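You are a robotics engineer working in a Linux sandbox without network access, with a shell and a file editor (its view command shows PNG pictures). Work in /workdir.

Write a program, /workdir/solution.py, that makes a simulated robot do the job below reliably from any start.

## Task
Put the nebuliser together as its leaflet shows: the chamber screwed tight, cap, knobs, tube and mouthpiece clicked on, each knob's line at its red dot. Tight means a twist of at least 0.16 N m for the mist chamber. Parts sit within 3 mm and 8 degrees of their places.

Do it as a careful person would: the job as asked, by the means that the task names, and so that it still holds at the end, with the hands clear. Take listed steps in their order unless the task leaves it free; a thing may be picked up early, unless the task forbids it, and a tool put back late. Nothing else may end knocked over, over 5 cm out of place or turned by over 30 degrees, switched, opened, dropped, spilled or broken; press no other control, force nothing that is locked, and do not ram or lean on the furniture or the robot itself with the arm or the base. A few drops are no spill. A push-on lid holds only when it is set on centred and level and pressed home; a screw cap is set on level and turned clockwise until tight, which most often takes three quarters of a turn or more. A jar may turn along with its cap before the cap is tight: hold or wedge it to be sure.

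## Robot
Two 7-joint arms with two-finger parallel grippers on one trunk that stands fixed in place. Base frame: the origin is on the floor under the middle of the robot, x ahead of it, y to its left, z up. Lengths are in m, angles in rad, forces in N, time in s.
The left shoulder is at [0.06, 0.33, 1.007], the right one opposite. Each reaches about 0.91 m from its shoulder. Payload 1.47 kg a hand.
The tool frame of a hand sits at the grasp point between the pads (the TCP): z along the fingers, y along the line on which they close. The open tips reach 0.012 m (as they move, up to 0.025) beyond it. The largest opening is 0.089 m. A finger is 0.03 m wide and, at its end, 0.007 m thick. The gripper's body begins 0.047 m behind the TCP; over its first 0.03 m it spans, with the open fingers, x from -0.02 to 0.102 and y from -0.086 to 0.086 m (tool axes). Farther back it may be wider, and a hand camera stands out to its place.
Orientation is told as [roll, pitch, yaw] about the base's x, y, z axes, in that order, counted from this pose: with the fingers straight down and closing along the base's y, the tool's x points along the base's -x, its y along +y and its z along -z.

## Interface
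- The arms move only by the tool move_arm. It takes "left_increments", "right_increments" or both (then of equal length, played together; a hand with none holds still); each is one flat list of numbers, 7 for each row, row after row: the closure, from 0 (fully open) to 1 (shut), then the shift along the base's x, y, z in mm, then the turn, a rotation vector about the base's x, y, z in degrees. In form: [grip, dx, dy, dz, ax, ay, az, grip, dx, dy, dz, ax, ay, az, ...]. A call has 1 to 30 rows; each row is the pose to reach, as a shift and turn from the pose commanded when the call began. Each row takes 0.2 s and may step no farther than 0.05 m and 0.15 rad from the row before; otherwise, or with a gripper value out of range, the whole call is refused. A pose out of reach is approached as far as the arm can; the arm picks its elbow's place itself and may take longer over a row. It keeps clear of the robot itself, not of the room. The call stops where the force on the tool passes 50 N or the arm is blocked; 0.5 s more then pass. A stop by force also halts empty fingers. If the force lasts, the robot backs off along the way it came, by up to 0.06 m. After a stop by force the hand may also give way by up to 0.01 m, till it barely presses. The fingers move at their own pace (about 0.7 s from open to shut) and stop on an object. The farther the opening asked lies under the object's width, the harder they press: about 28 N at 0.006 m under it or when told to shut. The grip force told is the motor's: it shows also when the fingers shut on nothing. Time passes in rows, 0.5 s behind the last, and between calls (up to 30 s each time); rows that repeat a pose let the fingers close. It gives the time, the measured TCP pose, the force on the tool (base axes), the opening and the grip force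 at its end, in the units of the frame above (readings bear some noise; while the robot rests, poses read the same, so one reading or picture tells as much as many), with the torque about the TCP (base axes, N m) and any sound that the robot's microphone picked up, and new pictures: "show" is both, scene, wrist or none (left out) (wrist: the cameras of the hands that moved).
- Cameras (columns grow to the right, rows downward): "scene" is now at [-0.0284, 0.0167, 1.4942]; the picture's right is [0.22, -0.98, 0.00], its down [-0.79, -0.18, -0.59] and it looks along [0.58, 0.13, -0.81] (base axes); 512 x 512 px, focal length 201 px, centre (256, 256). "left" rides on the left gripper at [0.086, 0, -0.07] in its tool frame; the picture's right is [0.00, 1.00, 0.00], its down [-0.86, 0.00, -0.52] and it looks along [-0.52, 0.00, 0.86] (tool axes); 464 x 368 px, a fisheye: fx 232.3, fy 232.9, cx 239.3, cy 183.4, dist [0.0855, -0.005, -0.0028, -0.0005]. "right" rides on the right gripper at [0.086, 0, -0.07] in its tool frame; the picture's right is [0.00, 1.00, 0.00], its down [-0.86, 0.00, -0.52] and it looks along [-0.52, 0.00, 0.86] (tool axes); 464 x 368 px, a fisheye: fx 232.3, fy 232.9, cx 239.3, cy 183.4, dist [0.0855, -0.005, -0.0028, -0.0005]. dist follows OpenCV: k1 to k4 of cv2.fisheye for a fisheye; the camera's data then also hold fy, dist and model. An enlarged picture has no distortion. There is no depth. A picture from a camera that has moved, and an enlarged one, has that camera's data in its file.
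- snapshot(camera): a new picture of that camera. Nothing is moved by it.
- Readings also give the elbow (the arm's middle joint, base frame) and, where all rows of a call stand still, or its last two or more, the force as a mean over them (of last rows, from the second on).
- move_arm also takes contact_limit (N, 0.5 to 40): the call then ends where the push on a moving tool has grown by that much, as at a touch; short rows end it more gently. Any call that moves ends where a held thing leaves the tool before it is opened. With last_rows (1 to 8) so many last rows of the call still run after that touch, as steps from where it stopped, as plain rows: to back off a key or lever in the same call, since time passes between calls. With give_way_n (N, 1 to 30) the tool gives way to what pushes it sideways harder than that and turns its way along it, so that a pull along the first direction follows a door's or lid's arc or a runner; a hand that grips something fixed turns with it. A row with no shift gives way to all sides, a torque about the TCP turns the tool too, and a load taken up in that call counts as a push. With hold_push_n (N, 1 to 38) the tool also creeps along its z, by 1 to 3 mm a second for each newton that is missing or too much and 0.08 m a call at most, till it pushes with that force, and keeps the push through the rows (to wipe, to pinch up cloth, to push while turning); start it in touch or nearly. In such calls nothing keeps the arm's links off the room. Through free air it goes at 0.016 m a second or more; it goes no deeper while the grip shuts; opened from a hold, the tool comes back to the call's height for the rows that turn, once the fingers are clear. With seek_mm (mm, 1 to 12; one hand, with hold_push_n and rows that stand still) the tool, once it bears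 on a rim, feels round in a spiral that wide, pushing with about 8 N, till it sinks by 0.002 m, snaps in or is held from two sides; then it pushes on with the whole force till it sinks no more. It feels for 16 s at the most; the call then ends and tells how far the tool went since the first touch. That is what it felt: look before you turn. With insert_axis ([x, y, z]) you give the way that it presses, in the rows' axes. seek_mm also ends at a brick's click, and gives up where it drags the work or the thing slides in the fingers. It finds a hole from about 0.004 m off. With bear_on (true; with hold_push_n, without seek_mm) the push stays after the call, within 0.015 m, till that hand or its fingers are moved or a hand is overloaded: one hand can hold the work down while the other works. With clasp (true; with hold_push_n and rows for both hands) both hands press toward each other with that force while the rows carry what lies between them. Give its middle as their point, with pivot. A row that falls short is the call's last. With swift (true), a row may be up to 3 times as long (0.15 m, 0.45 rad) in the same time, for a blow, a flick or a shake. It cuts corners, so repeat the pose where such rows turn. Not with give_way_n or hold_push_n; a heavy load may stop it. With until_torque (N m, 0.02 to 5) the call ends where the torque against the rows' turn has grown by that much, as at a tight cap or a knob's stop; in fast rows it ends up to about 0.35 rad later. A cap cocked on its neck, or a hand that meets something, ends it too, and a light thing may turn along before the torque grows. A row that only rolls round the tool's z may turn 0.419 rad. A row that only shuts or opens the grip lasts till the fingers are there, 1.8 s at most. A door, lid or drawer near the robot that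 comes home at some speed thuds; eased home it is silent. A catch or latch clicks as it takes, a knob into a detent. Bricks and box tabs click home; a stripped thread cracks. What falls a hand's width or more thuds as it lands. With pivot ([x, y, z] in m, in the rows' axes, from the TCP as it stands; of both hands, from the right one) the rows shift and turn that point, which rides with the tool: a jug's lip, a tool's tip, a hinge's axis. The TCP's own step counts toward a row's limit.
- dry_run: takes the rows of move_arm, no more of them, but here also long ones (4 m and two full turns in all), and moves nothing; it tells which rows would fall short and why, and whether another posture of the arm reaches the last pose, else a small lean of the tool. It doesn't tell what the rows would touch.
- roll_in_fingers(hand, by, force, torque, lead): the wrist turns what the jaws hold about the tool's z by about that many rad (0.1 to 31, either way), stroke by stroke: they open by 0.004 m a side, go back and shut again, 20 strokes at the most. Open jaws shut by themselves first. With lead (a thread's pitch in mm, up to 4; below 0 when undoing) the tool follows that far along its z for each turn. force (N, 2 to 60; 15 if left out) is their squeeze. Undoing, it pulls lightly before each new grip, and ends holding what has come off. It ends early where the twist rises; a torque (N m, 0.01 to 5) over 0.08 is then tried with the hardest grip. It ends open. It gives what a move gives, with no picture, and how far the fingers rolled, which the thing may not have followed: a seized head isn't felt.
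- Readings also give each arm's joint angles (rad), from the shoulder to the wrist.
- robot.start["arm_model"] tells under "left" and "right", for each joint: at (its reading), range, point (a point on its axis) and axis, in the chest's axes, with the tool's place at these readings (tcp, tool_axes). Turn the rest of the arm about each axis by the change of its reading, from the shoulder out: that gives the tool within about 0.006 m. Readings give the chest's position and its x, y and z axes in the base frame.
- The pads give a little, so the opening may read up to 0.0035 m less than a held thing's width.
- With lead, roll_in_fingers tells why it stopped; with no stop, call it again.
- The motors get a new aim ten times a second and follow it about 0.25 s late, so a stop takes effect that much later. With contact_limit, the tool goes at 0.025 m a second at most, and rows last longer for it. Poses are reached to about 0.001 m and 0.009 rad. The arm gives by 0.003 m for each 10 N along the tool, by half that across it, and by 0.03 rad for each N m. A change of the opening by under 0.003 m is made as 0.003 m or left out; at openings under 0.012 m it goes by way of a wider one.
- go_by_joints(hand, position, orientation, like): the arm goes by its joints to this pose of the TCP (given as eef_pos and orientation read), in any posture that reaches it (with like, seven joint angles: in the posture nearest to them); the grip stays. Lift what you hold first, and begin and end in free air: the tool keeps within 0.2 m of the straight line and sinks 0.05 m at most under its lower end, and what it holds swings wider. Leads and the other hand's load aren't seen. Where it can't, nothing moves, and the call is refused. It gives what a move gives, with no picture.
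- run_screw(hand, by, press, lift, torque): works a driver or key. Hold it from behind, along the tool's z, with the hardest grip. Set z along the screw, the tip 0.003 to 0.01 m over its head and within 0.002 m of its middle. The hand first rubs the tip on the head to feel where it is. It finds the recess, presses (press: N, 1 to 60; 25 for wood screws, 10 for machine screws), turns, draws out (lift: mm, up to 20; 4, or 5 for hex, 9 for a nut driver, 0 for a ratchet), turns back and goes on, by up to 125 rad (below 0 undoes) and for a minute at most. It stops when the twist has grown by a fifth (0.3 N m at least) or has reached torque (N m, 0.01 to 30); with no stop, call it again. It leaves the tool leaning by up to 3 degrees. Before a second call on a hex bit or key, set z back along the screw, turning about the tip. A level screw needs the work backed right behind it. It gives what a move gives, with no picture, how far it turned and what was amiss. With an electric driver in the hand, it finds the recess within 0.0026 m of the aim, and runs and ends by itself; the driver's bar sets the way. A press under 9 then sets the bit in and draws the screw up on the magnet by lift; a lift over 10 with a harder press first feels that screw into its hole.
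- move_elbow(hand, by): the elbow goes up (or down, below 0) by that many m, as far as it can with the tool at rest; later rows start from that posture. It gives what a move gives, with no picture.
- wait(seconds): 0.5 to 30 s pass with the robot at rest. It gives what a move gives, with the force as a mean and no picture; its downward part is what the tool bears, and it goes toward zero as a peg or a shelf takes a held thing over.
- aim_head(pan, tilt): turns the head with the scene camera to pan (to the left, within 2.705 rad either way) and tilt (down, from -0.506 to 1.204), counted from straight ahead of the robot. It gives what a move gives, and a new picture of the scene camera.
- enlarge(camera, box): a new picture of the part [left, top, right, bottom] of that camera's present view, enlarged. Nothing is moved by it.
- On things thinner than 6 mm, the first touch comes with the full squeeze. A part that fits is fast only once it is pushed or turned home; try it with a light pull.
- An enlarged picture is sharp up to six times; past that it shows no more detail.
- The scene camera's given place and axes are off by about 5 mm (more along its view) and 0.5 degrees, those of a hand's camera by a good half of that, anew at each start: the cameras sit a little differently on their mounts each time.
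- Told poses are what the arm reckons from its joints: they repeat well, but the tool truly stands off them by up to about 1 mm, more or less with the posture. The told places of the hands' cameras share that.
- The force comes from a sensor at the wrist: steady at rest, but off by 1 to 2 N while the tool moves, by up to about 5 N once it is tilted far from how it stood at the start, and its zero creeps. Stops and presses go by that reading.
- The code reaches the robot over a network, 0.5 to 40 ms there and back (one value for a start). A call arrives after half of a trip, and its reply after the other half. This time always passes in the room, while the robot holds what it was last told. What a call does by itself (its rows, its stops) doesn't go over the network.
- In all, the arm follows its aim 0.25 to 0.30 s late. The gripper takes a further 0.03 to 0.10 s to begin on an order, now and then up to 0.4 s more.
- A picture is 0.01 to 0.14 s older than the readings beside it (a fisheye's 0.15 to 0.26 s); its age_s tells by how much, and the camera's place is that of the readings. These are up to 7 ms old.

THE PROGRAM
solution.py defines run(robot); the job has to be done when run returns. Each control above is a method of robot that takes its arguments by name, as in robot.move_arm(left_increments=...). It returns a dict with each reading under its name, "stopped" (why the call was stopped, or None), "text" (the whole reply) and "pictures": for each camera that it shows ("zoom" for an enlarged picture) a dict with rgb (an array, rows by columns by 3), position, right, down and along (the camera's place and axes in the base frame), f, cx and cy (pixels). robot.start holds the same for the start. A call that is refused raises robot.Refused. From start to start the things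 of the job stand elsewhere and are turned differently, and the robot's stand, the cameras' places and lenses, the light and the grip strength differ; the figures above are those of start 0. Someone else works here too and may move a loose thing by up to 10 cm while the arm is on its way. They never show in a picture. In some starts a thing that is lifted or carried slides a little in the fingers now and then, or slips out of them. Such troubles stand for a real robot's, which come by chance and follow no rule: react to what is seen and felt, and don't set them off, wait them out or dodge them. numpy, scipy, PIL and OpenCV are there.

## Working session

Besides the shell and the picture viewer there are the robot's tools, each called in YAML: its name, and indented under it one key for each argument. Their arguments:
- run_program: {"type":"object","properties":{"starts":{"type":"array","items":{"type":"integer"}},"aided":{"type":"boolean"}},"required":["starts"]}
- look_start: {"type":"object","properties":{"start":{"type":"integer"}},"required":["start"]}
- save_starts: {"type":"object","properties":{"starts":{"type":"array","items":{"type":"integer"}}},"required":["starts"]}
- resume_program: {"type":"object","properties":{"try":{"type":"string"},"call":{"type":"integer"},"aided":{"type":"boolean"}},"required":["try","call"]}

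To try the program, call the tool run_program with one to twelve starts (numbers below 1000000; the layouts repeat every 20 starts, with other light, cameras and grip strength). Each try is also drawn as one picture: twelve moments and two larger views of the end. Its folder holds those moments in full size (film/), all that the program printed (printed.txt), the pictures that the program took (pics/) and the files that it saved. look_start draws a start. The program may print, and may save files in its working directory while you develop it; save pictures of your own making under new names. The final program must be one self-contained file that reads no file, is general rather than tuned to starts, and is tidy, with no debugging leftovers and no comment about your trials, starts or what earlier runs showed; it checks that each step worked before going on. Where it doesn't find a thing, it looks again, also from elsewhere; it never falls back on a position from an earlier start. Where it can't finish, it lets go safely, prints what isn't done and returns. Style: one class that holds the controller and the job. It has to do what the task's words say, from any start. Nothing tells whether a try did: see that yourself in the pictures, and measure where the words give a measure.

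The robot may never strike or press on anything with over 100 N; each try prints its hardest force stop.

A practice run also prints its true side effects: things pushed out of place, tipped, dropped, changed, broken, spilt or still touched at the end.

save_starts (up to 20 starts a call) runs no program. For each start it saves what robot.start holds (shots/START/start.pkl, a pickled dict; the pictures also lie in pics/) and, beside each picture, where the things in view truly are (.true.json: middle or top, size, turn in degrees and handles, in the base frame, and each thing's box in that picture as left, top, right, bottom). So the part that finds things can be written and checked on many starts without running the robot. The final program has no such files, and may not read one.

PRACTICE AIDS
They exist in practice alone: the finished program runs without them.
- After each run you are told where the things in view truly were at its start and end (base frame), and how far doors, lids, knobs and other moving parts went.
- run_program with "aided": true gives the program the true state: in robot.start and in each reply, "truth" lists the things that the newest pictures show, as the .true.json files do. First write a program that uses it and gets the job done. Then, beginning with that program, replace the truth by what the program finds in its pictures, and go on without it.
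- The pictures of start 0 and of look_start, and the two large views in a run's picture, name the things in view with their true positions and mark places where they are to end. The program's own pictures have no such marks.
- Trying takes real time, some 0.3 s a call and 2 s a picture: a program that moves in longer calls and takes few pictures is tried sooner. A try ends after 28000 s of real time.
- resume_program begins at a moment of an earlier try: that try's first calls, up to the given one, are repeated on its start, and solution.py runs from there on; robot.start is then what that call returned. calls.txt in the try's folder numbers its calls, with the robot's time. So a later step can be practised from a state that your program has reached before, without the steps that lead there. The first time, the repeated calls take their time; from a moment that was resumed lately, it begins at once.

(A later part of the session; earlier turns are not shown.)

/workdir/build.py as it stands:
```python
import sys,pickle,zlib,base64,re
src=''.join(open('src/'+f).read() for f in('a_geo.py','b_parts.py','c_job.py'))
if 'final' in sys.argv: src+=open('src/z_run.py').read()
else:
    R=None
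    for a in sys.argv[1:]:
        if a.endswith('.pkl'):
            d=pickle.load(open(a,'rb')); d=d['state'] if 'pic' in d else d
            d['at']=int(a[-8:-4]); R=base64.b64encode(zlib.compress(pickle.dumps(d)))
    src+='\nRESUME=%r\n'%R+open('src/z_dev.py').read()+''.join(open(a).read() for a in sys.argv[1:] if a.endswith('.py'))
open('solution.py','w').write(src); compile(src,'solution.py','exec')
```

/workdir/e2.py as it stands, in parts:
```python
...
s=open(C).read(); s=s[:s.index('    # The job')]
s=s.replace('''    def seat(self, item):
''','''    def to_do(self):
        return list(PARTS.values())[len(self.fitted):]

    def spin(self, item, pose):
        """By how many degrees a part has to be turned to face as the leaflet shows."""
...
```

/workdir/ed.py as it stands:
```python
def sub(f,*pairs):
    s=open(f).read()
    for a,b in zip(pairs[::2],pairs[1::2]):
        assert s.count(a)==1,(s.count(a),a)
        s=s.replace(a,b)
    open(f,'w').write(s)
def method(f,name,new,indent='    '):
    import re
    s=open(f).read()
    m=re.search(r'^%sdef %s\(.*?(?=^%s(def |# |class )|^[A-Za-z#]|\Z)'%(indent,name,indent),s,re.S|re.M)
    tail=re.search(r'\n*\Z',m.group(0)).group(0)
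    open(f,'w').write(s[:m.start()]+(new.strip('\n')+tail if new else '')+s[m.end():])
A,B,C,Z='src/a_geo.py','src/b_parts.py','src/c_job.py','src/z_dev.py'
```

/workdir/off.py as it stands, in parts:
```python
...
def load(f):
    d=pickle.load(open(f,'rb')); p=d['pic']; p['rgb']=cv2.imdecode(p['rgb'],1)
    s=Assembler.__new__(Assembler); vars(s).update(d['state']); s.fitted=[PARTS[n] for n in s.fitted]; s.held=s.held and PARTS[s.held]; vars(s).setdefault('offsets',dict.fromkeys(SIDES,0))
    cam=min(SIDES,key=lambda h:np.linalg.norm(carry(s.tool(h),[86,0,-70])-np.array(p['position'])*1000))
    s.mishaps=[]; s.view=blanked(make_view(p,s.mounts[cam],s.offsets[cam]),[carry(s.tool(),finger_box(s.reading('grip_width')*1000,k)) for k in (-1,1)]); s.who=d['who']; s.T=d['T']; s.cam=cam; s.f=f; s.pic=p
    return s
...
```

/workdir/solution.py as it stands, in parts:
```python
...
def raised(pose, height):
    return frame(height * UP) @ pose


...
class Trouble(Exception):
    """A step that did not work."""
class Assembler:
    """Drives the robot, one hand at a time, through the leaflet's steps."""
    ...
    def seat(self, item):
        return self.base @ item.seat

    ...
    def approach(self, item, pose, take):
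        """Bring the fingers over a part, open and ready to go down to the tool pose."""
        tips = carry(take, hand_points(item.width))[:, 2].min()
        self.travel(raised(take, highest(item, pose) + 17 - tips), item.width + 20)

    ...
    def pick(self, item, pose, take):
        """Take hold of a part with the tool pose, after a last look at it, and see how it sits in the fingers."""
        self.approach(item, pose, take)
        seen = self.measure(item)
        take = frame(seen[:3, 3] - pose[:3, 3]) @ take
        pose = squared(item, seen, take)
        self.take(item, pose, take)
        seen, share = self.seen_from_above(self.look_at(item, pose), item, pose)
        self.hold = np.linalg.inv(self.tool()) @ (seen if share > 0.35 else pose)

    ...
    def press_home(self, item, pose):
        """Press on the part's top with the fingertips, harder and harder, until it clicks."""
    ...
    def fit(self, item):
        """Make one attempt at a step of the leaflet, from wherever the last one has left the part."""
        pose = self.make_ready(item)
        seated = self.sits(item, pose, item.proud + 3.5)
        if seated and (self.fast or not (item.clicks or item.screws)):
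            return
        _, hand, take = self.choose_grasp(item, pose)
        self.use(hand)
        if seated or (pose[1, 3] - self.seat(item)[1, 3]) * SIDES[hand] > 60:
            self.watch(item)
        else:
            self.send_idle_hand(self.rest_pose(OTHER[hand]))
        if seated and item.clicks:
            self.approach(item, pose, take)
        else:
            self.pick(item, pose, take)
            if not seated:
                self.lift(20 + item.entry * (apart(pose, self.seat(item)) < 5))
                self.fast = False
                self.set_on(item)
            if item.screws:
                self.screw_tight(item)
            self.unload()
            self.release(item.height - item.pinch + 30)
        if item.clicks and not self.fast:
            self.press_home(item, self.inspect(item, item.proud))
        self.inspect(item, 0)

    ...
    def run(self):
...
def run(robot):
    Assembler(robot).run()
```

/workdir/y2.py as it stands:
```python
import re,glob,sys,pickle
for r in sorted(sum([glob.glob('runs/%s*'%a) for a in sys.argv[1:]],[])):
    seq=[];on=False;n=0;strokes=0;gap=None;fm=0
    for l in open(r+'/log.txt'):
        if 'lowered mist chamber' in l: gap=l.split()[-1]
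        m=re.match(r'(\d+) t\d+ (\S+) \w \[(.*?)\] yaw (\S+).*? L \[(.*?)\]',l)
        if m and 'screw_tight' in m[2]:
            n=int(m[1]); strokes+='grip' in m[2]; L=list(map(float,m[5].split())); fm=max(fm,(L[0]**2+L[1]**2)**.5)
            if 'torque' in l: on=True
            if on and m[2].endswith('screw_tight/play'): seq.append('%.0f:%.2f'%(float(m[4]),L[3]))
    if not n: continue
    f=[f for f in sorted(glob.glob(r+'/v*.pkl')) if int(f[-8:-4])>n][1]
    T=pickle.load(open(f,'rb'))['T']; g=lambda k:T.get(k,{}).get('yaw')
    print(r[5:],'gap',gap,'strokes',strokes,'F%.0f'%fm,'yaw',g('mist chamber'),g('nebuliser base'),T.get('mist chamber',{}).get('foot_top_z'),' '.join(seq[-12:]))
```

View /tmp/m.png

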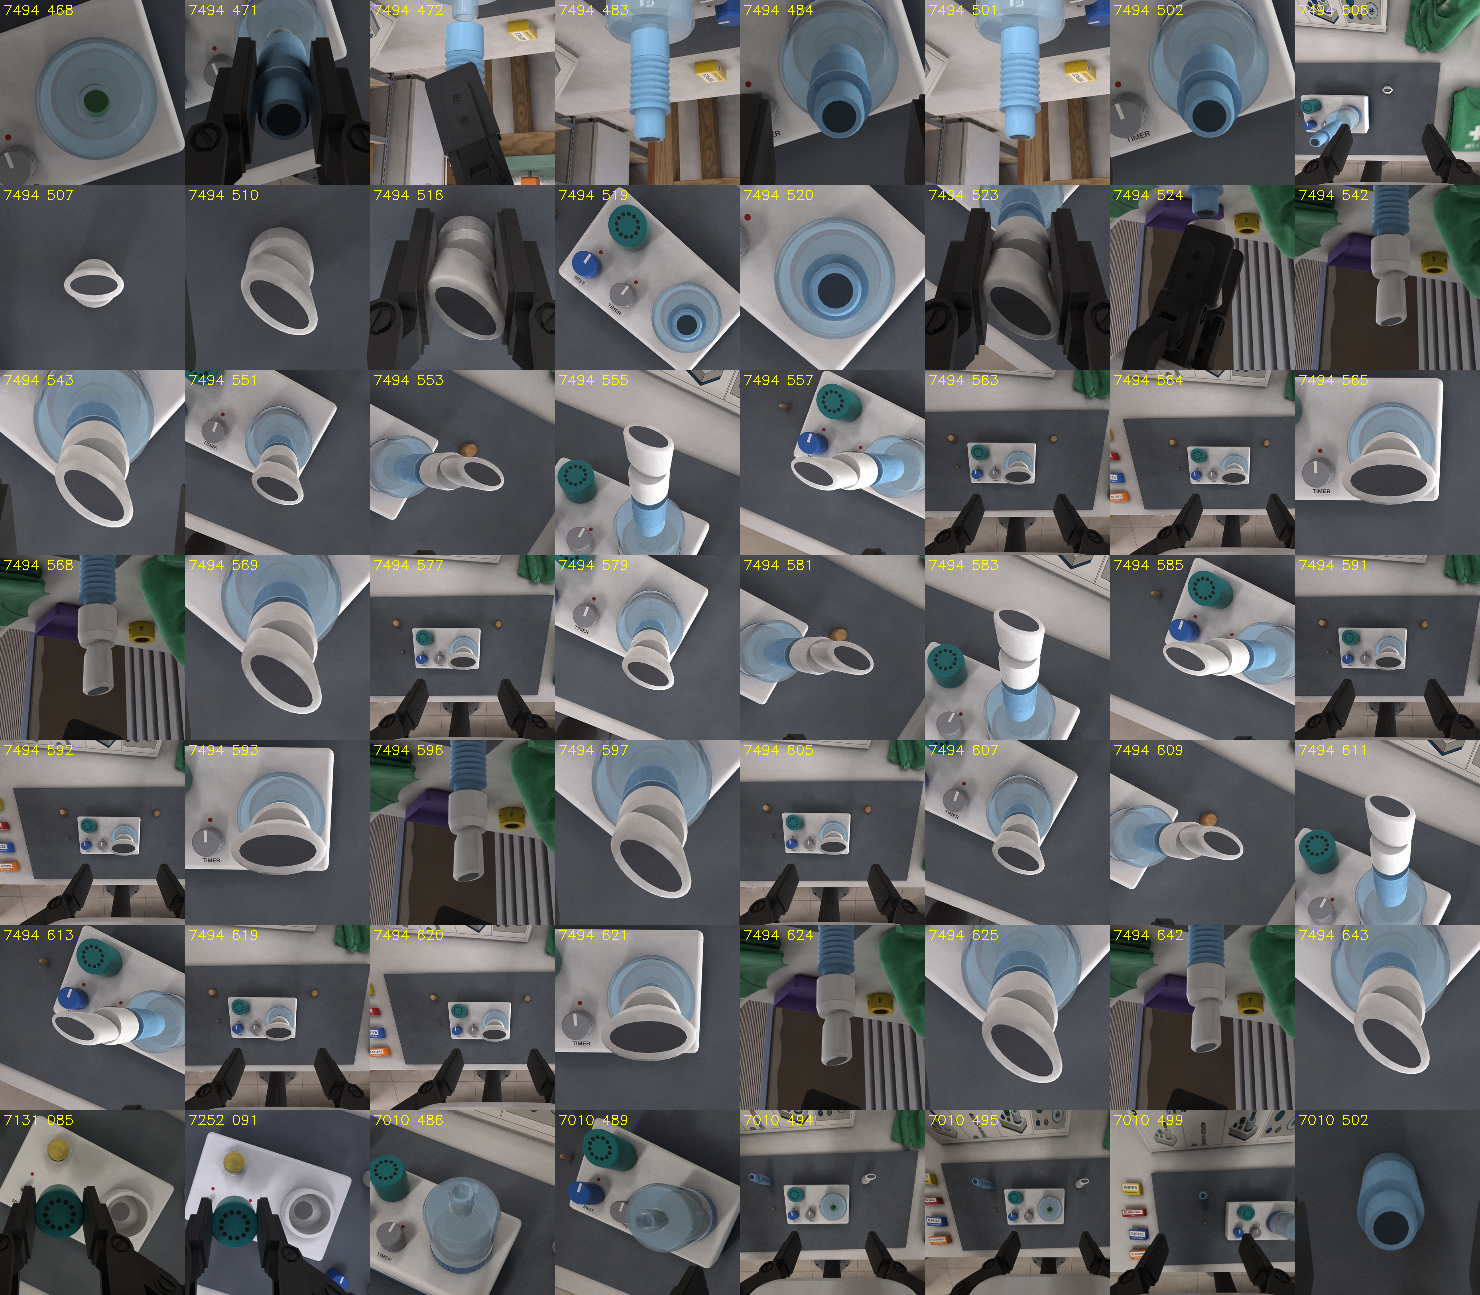

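```bash
cd /workdir && python3 build.py final && cmp solution.py final_028.py && python3 - <<'E'
from ed import *
sub(C,'''            self.approach(item, pose, take)
        else:
''','''            self.approach(item, pose, take)
            self.press_home(item, raised(pose, self.seat(item)[2, 3] - pose[2, 3]))
        else:
''','''        if item.clicks and not self.fast:
            self.press_home(item, self.inspect(item, item.proud))
''','''            if item.clicks and not self.fast:
                self.press_home(item, self.inspect(item, item.proud))
''')
E
cat > x4.py <<'E'

def experiment(s):
    plain = Assembler.inspect
    def inspect(s, item, gap):
        if gap and item.clicks: raise Trouble('forced rejection of ' + item.name)
        return plain(s, item, gap)
    Assembler.inspect = inspect
    s.run()
E
python3 build.py final && cp solution.py final_037.py && diff final_028.py final_037.py; python3 build.py x4.py
```

```text
1417a1418
>             self.press_home(item, raised(pose, self.seat(item)[2, 3] - pose[2, 3]))
1428,1429c1429,1430
<         if item.clicks and not self.fast:
<             self.press_home(item, self.inspect(item, item.proud))
---
>             if item.clicks and not self.fast:
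>                 self.press_home(item, self.inspect(item, item.proud))
```

run_program:
  starts: [7494,43]
  aided: true

```text
start 7494: the program ran to its end; ended at 1415 s after 611 calls; force stops 0; side effects: none; picture: runs/037_start7494/film.png
truly, at the start (base frame, m): nebuliser base middle [0.684, 0.016, 0.785], turned -90.0 degrees; cup holder ring middle [0.588, 0.165, 0.758], turned -90.0 degrees; medicine cup middle [0.588, 0.25, 0.766], turned -90.0 degrees; green baffle middle [0.673, 0.166, 0.773], turned -90.0 degrees; air filter middle [0.675, -0.134, 0.761], turned -90.0 degrees; mist chamber middle [0.693, 0.251, 0.791], turned -90.0 degrees; ribbed tube middle [0.758, 0.171, 0.782], turned -90.0 degrees; mouthpiece middle [0.755, -0.134, 0.775], turned -90.0 degrees; filter cap middle [0.675, -0.204, 0.763], turned -90.0 degrees; mist knob middle [0.595, -0.135, 0.759], turned -90.0 degrees; timer knob middle [0.595, -0.205, 0.759], turned -90.0 degrees; plaster pack middle [0.565, 0.42, 0.748], turned -87.0 degrees; gauze pack middle [0.64, 0.415, 0.748], turned -94.0 degrees; nebuliser parts board middle [0.674, 0.016, 0.751], turned -90.0 degrees
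truly, at the end (base frame, m): nebuliser base middle [0.684, 0.017, 0.785], turned -89.0 degrees; cup holder ring middle [0.685, -0.028, 0.821], turned -91.0 degrees; medicine cup middle [0.686, -0.029, 0.822], turned -90.0 degrees; green baffle middle [0.686, -0.029, 0.832], turned -90.0 degrees; air filter middle [0.711, 0.066, 0.813], turned -97.0 degrees; mist chamber middle [0.685, -0.028, 0.843], turned -90.0 degrees; ribbed tube middle [0.685, -0.028, 0.898], turned -89.0 degrees; mouthpiece middle [0.685, -0.028, 0.939], turned -89.0 degrees; filter cap middle [0.712, 0.067, 0.816], turned -90.0 degrees; mist knob middle [0.658, 0.08, 0.812], turned -90.0 degrees; timer knob middle [0.658, 0.034, 0.812], turned -90.0 degrees; folded green t-shirt middle [0.661, -0.425, 0.771], turned -89.0 degrees; gauze pack middle [0.64, 0.415, 0.748], turned -94.0 degrees; folded green t-shirt middle [0.66, -0.434, 0.75], turned -91.0 degrees; plaster pack middle [0.565, 0.42, 0.748], turned -87.0 degrees; ointment pack middle [0.715, 0.42, 0.748], turned -88.0 degrees
Trouble: the air filter is not where it was.
Trouble: forced rejection of filter cap.
Trouble: forced rejection of mist knob.
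Trouble: forced rejection of timer knob.
Trouble: forced rejection of ribbed tube.
Trouble: forced rejection of mouthpiece.
The nebuliser is put together.
END t 1414.6 calls 611 fitted 10

start 43: the program crashed; ended at 2300 s after 868 calls; force stops 0; side effects: none; picture: runs/037_start43/film.png
truly, at the start (base frame, m): nebuliser base middle [0.696, 0.025, 0.785], turned -87.0 degrees; cup holder ring middle [0.593, 0.17, 0.758], turned -87.0 degrees; medicine cup middle [0.589, 0.255, 0.766], turned -87.0 degrees; green baffle middle [0.678, 0.175, 0.773], turned -87.0 degrees; air filter middle [0.694, -0.125, 0.761], turned -87.0 degrees; mist chamber middle [0.694, 0.261, 0.791], turned -87.0 degrees; ribbed tube middle [0.763, 0.184, 0.782], turned -87.0 degrees; mouthpiece middle [0.773, -0.121, 0.775], turned -87.0 degrees; filter cap middle [0.697, -0.195, 0.763], turned -87.0 degrees; mist knob middle [0.614, -0.129, 0.759], turned -87.0 degrees; timer knob middle [0.617, -0.199, 0.759], turned -87.0 degrees; plaster pack middle [0.565, 0.42, 0.748], turned -87.0 degrees; gauze pack middle [0.64, 0.415, 0.748], turned -94.0 degrees; nebuliser parts board middle [0.686, 0.025, 0.751], turned -87.0 degrees
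truly, at the end (base frame, m): nebuliser base middle [0.697, 0.026, 0.785], turned -86.0 degrees; cup holder ring middle [0.699, -0.019, 0.821], turned -90.0 degrees; medicine cup middle [0.698, -0.019, 0.822], turned -87.0 degrees; green baffle middle [0.698, -0.019, 0.832], turned -85.0 degrees; air filter middle [0.721, 0.078, 0.813], turned -66.0 degrees; mist chamber middle [0.7, -0.019, 0.843], turned -87.0 degrees; ribbed tube middle [0.738, 0.176, 0.763], turned -3.0 degrees; mouthpiece middle [0.773, -0.121, 0.775], turned -87.0 degrees; filter cap middle [0.721, 0.078, 0.816], turned -89.0 degrees; mist knob middle [0.667, 0.088, 0.812], turned -86.0 degrees; timer knob middle [0.67, 0.042, 0.812], turned -85.0 degrees; plaster pack middle [0.565, 0.42, 0.748], turned -87.0 degrees; gauze pack middle [0.63, 0.417, 0.748], turned -99.0 degrees; folded green t-shirt middle [0.661, -0.425, 0.771], turned -89.0 degrees; ointment pack middle [0.715, 0.42, 0.748], turned -88.0 degrees; folded green t-shirt middle [0.66, -0.433, 0.75], turned -91.0 degrees
Trouble: the air filter does not go on.
Trouble: forced rejection of filter cap.
Trouble: forced rejection of mist knob.
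Trouble: the mist knob does not sit right.
Trouble: forced rejection of timer knob.
Trouble: the ribbed tube slipped out of the fingers.
Trouble: the fingers did not get hold of the ribbed tube.
END t 2299.5 calls 868 fitted 8
Traceback (most recent call last):
  File "solution.py", line 1532, in fit
    try: return Assembler.fit(s, item)
                ~~~~~~~~~~~~~^^^^^^^^^
  File "solution.py", line 1406, in fit
    pose = self.make_ready(item)
  File "solution.py", line 1392, in make_ready
    pose = self.find(item)
  File "solution.py", line 1055, in find
    self.search(item)
    ~~~~~~~~~~~^^^^^^
  File "solution.py", line 1041, in search
    raise Trouble(f"the {item.name} is not to be seen")
<run_path>.Trouble: the ribbed tube is not to be seen

During handling of the above exception, another exception occurred:

Traceback (most recent call last):
  File "solution.py", line 1568, in run
    try: (globals().get('experiment') or Dev.run)(s)
         ~~~~~~~~~~~~~~~~~~~~~~~~~~~~~~~~~~~~~~~~^^^
  File "solution.py", line 1577, in experiment
    s.run()
    ~~~~~^^
  File "solution.py", line 1478, in run
    if not self.attempt(self.fit, item):
           ~~~~~~~~~~~~^^^^^^^^^^^^^^^^
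  File "solution.py", line 1468, in attempt
    step(*arguments)
    ~~~~^^^^^^^^^^^^
  File "solution.py", line 1535, in fit
    if SAID.count(str(e)) > (0 if 'be seen' in str(e) else 4): raise RuntimeError('dev stop: ' + str(e))
                                                               ^^^^^^^^^^^^^^^^^^^^^^^^^^^^^^^^^^^^^^^^^
RuntimeError: dev stop: the ribbed tube is not to be seen
```

```bash
cd /workdir && cp final_037.py solution.py; grep -h "snap\|crack\|thud" runs/037_*/log.txt | cut -c1-135; python3 y2.py 032 | awk '{print $1,$(NF-1)}'; python3 y2.py 037 | awk '{print $1,$(NF-1)}'
```

```text
207 t477 press_home/bear/play l [723.8  75.2 856.8] yaw -19.7 sl 155.6 L [ 0.6 -0.6 13.6  0. ] w 7.1 0  {'heard': 'snap'}
270 t648 press_home/bear/play l [669.3  86.7 849. ] yaw -20.1 sl 155.2 L [ 0.   -0.1  20.4   0.03] w 6.5 0  {'heard': 'snap'}
350 t901 press_home/bear/play l [670.9  39.8 849.3] yaw -39.8 sl 155.3 L [ 1.9 -0.9 11.2  0. ] w 7.5 0  {'heard': 'snap'}
597 t1286 set_on/travel/play l [716.2  98.8 930.6] yaw -19.8 sl 160.0 L [0.1 0.1 0.  0. ] w 16.3 0 stopped in row 12 (left hand): the h
122 t362 press_home/bear/play l [714.8  66.3 856.3] yaw -19.8 sl 155.5 L [ 1.7  -1.   13.8  -0.01] w 7.8 0  {'heard': 'snap'}
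180 t526 press_home/bear/play l [660.   79.3 849.1] yaw -20.1 sl 155.4 L [ 0.5  -0.4  12.   -0.01] w 6.7 0  {'heard': 'snap'}
244 t697 press_home/bear/play l [661.1  32.4 848.9] yaw -39.5 sl 155.8 L [ 2.6 -1.  22.5  0. ] w 5.9 0  {'heard': 'snap'}
530 t1219 press_home/bear/play r [687.72 -26.4  958.01] yaw 29.9 sl 155.8 L [ 0.9   0.3  25.1   0.01] w 7.8 0  {'heard': 'snap'}
600 t1394 press_home/bear/play r [686.92 -25.5  992.11] yaw 39.7 sl 156.6 L [-0.4  -1.   25.    0.05] w 6.7 0  {'heard': 'snap'}
032_start5442 -22:0.86
032_start5563 -18:0.54
032_start6068 -36:0.67
032_start6189 -19:0.63
037_start43 -18:0.77
037_start7494 -21:0.68
```

```bash
cd /workdir && awk '/^597 /{f=1} f' runs/037_start43/log.txt | grep "examine\|pick \|TROUBLE\|survey\|fit .* measure\|take/\|grip/" | cut -c1-190
```

```text
!!!!! TROUBLE the ribbed tube slipped out of the fingers
   examine 615 ribbed tube [736.27 155.58 774.93] sl 179 dir -157 share 0.29 [0.738, 0.176, 0.763] 91
   examine 623 ribbed tube [739.83 175.64 766.67] sl 98 dir 87 share 0.37 [0.738, 0.176, 0.763] 91
   examine 655 ribbed tube [741.12 183.08 782.25] sl 140 dir 89 share 0.24 [0.738, 0.176, 0.763] 91
   examine 663 ribbed tube [741.4  206.66 794.59] sl 175 dir -104 share 0.16 [0.738, 0.176, 0.763] 91
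   examine 671 ribbed tube [739.91 176.09 763.19] sl 90 dir 87 share 0.41 [0.738, 0.176, 0.763] 91
   examine 679 ribbed tube [742.34 164.49 782.01] sl 140 dir -113 share 0.26 [0.738, 0.176, 0.763] 91
   examine 687 ribbed tube [718.46 112.39 824.7 ] sl 137 dir -22 share 0.24 [0.738, 0.176, 0.763] 91
   examine 695 ribbed tube [640.91 406.73 760.47] sl 90 dir -94 share 0.44 [0.738, 0.176, 0.763] 91
   examine 703 ribbed tube [735.84 116.63 848.04] sl 176 dir 129 share 0.21 [0.738, 0.176, 0.763] 91
   examine 711 ribbed tube [635.53 401.18 770.07] sl 159 dir 6 share 0.35 [0.738, 0.176, 0.763] 91
   examine 719 ribbed tube [644.39 397.09 766.75] sl 103 dir 88 share 0.28 [0.738, 0.176, 0.763] 91
   examine 727 ribbed tube [620.8  406.99 774.15] sl 0 dir -132 share 0.23 [0.738, 0.176, 0.763] 91
   pick 735 ribbed tube left w 25 [642.95 438.02 763.34] yaw -92.1 sl 89.8 bearing -94 tilt -15 effort 52
   fit 737 measure ribbed tube 0.35 [636.76 429.7  763.34] yaw -92.1 sl 89.8 step [-0.2  -0.32  0.    0.    0.    0.  ] ('TRUE', [0.738, 0.176], 0.748, 87.0, 91)
738 t1803 pick/take/play l [634.3 389.6 813.5] yaw -93.8 sl 165.1 L [ 0.6  -0.2  -0.2   0.05] w 45.2 0  
739 t1805 pick/take/play l [633.6 389.1 782. ] yaw -93.6 sl 164.9 L [ 0.6  -0.1   0.    0.06] w 45.2 0  
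740 t1806 take/settle/play l [634.7 389.2 781.7] yaw -93.6 sl 164.9 L [ 0.8  -0.2  -0.1   0.05] w 45.2 0  
741 t1808 take/grip/play l [635.4 388.8 783.4] yaw -93.5 sl 164.9 L [ 0.7   0.    2.5  -0.01] w 16.3 0  
742 t1809 take/grip/grips/play l [635.4 388.8 783.4] yaw -93.5 sl 164.9 L [ 0.7  0.   2.5 -0. ] w 16.3 0  
743 t1810 take/grip/grips/play l [635.3 388.8 783.4] yaw -93.5 sl 164.9 L [ 0.6  -0.1   2.6  -0.01] w 16.3 1  
744 t1811 take/grip/grips/play l [635.3 388.8 783.4] yaw -93.5 sl 164.9 L [ 0.6  0.   2.5 -0. ] w 16.3 1  
!!!!! TROUBLE the fingers did not get hold of the ribbed tube
   examine 762 ribbed tube [738.84 174.51 776.96] sl 177 dir -170 share 0.31 [0.738, 0.176, 0.763] 91
   examine 778 ribbed tube [736.21 145.52 782.8 ] sl 159 dir 80 share 0.27 [0.738, 0.176, 0.763] 91
   examine 796 ribbed tube [744.76 190.24 782.61] sl 159 dir 115 share 0.27 [0.738, 0.176, 0.763] 91
   examine 804 ribbed tube [742.07 206.22 795.77] sl 176 dir -86 share 0.18 [0.738, 0.176, 0.763] 91
   examine 812 ribbed tube [762.89 173.48 775.52] sl 161 dir 88 share 0.20 [0.738, 0.176, 0.763] 91
   examine 820 ribbed tube [743.48 158.48 783.21] sl 159 dir -160 share 0.24 [0.738, 0.176, 0.763] 91
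   examine 828 ribbed tube [734.99 114.72 846.26] sl 177 dir 136 share 0.22 [0.738, 0.176, 0.763] 91
   examine 836 ribbed tube [629.38 409.4  758.36] sl 94 dir -102 share 0.34 [0.738, 0.176, 0.763] 91
   examine 844 ribbed tube [728.57 113.88 842.86] sl 158 dir 80 share 0.21 [0.738, 0.176, 0.763] 91
   examine 852 ribbed tube [629.73 401.92 775.94] sl 160 dir 0 share 0.35 [0.738, 0.176, 0.763] 91
   examine 860 ribbed tube [635.7  398.24 765.13] sl 1 dir 65 share 0.25 [0.738, 0.176, 0.763] 91
   examine 868 ribbed tube [632.89 365.31 776.93] sl 119 dir -155 share 0.12 [0.738, 0.176, 0.763] 91
!!!!! TROUBLE the ribbed tube is not to be seen
```

```bash
cd /workdir && cat off.py; ls runs/037_start43/v06[0-7]*.pkl | tr '\n' ' ' | sed 's#runs/037_start43/##g'; python3 - <<'E'
import pickle,cv2,numpy as np,glob
fs=[f for f in sorted(glob.glob('runs/037_start43/v0*.pkl')) if int(f[-8:-4]) in (607,665,667,669,671,689,691,693)]
ims=[cv2.resize(cv2.imdecode(pickle.load(open(f,'rb'))['pic']['rgb'],1)[:,:,::-1],(340,340)) for f in fs]
ims+=[ims[0]*0]*(-len(ims)%4)
cv2.imwrite('/tmp/m.png',np.vstack([np.hstack(ims[i:i+4]) for i in range(0,len(ims),4)]))
E
grep -h "examine .*ribbed" runs/02[4-7]*/log.txt | cut -c1-110
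```

```text
exec(''.join(open('src/'+f).read() for f in('a_geo.py','b_parts.py','c_job.py')))
import pickle,glob,time
from v2 import tile
np.set_printoptions(precision=2,suppress=True,linewidth=190)
def load(f):
    d=pickle.load(open(f,'rb')); p=d['pic']; p['rgb']=cv2.imdecode(p['rgb'],1)
    s=Assembler.__new__(Assembler); vars(s).update(d['state']); s.fitted=[PARTS[n] for n in s.fitted]; s.held=s.held and PARTS[s.held]; vars(s).setdefault('offsets',dict.fromkeys(SIDES,0))
    cam=min(SIDES,key=lambda h:np.linalg.norm(carry(s.tool(h),[86,0,-70])-np.array(p['position'])*1000))
    s.mishaps=[]; s.view=blanked(make_view(p,s.mounts[cam],s.offsets[cam]),[carry(s.tool(),finger_box(s.reading('grip_width')*1000,k)) for k in (-1,1)]); s.who=d['who']; s.T=d['T']; s.cam=cam; s.f=f; s.pic=p
    return s
def true(s,n):
    t=s.T[n]; return frame([t['centre'][0]*1000,t['centre'][1]*1000,t['foot_top_z'][0]*1000],turn('z',t['yaw']+90))
def draw(v,items,size=300,covers=()):
    im=cv2.resize(v.rgb.astype(np.uint8),None,fx=2,fy=2)
    for S,pose in items:
        for u in outline(v,S,pose,1.5,covers)[1]: cv2.circle(im,tuple(np.rint((u*2+.5)*8).astype(int)),14,(255,0,255),-1,cv2.LINE_AA,3)
    return cv2.resize(im,(size,size),interpolation=cv2.INTER_AREA)
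v0607.pkl v0609.pkl v0611.pkl v0613.pkl v0615.pkl v0617.pkl v0619.pkl v0621.pkl v0623.pkl v0625.pkl v0627.pkl v0629.pkl v0631.pkl v0634.pkl v0636.pkl v0639.pkl v0641.pkl v0644.pkl v0646.pkl v0649.pkl v0651.pkl v0653.pkl v0655.pkl v0657.pkl v0659.pkl v0661.pkl v0663.pkl v0665.pkl v0667.pkl v0669.pkl v0671.pkl v0673.pkl v0675.pkl v0677.pkl v0679.pkl    examine 741 ribbed tube [601.96  79.66 786.74] sl 138 dir 160 share 0.24 [0.657, 0.059, 0.825] 79
   examine 769 ribbed tube [669.18  56.05 823.01] sl 100 dir -13 share 0.55 [0.657, 0.059, 0.825] 79
   examine 802 ribbed tube [549.22 222.5  762.69] sl 91 dir 160 share 0.79 [0.55, 0.223, 0.763] 91
   examine 834 ribbed tube [554.94 219.04 782.17] sl 0 dir -98 share 0.98 [0.556, 0.219, 0.782] 0
   examine 782 ribbed tube [699.38 -19.78 900.66] sl 0 dir -76 share 0.83 [0.699, -0.019, 0.898] 0
   examine 539 ribbed tube [763.73 141.61 775.27] sl 178 dir -135 share 0.37 [0.782, 0.139, 0.763] 91
   examine 549 ribbed tube [782.49 137.79 770.16] sl 99 dir -7 share 0.38 [0.782, 0.139, 0.763] 91
   examine 577 ribbed tube [767.32 154.75 782.74] sl 139 dir -111 share 0.29 [0.782, 0.139, 0.763] 91
   examine 585 ribbed tube [751.47 138.5  776.16] sl 140 dir 23 share 0.26 [0.782, 0.139, 0.763] 91
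   examine 593 ribbed tube [801.62 136.36 770.06] sl 178 dir -124 share 0.27 [0.782, 0.139, 0.763] 91
   examine 601 ribbed tube [754.28 142.82 763.82] sl 90 dir 173 share 0.35 [0.782, 0.139, 0.763] 91
   examine 609 ribbed tube [640.56 407.53 759.12] sl 101 dir 87 share 0.31 [0.782, 0.139, 0.763] 91
   examine 617 ribbed tube [772.83 164.83 781.64] sl 139 dir 110 share 0.20 [0.782, 0.139, 0.763] 91
   examine 625 ribbed tube [623.37 418.   765.3 ] sl 84 dir 88 share 0.21 [0.782, 0.139, 0.763] 91
   examine 633 ribbed tube [733.69 122.1  847.42] sl 177 dir -169 share 0.16 [0.782, 0.139, 0.763] 91
   examine 641 ribbed tube [644.97 399.25 765.09] sl 100 dir 88 share 0.28 [0.782, 0.139, 0.763] 91
   examine 649 ribbed tube [625.3  406.32 759.11] sl 1 dir 87 share 0.19 [0.782, 0.139, 0.763] 91
   examine 683 ribbed tube [568.11 231.49 763.59] sl 91 dir -19 share 0.86 [0.568, 0.232, 0.763] 91
   examine 716 ribbed tube [ 553.2  -164.79  783.51] sl 0 dir 59 share 0.97 [0.554, -0.165, 0.782] 0
```

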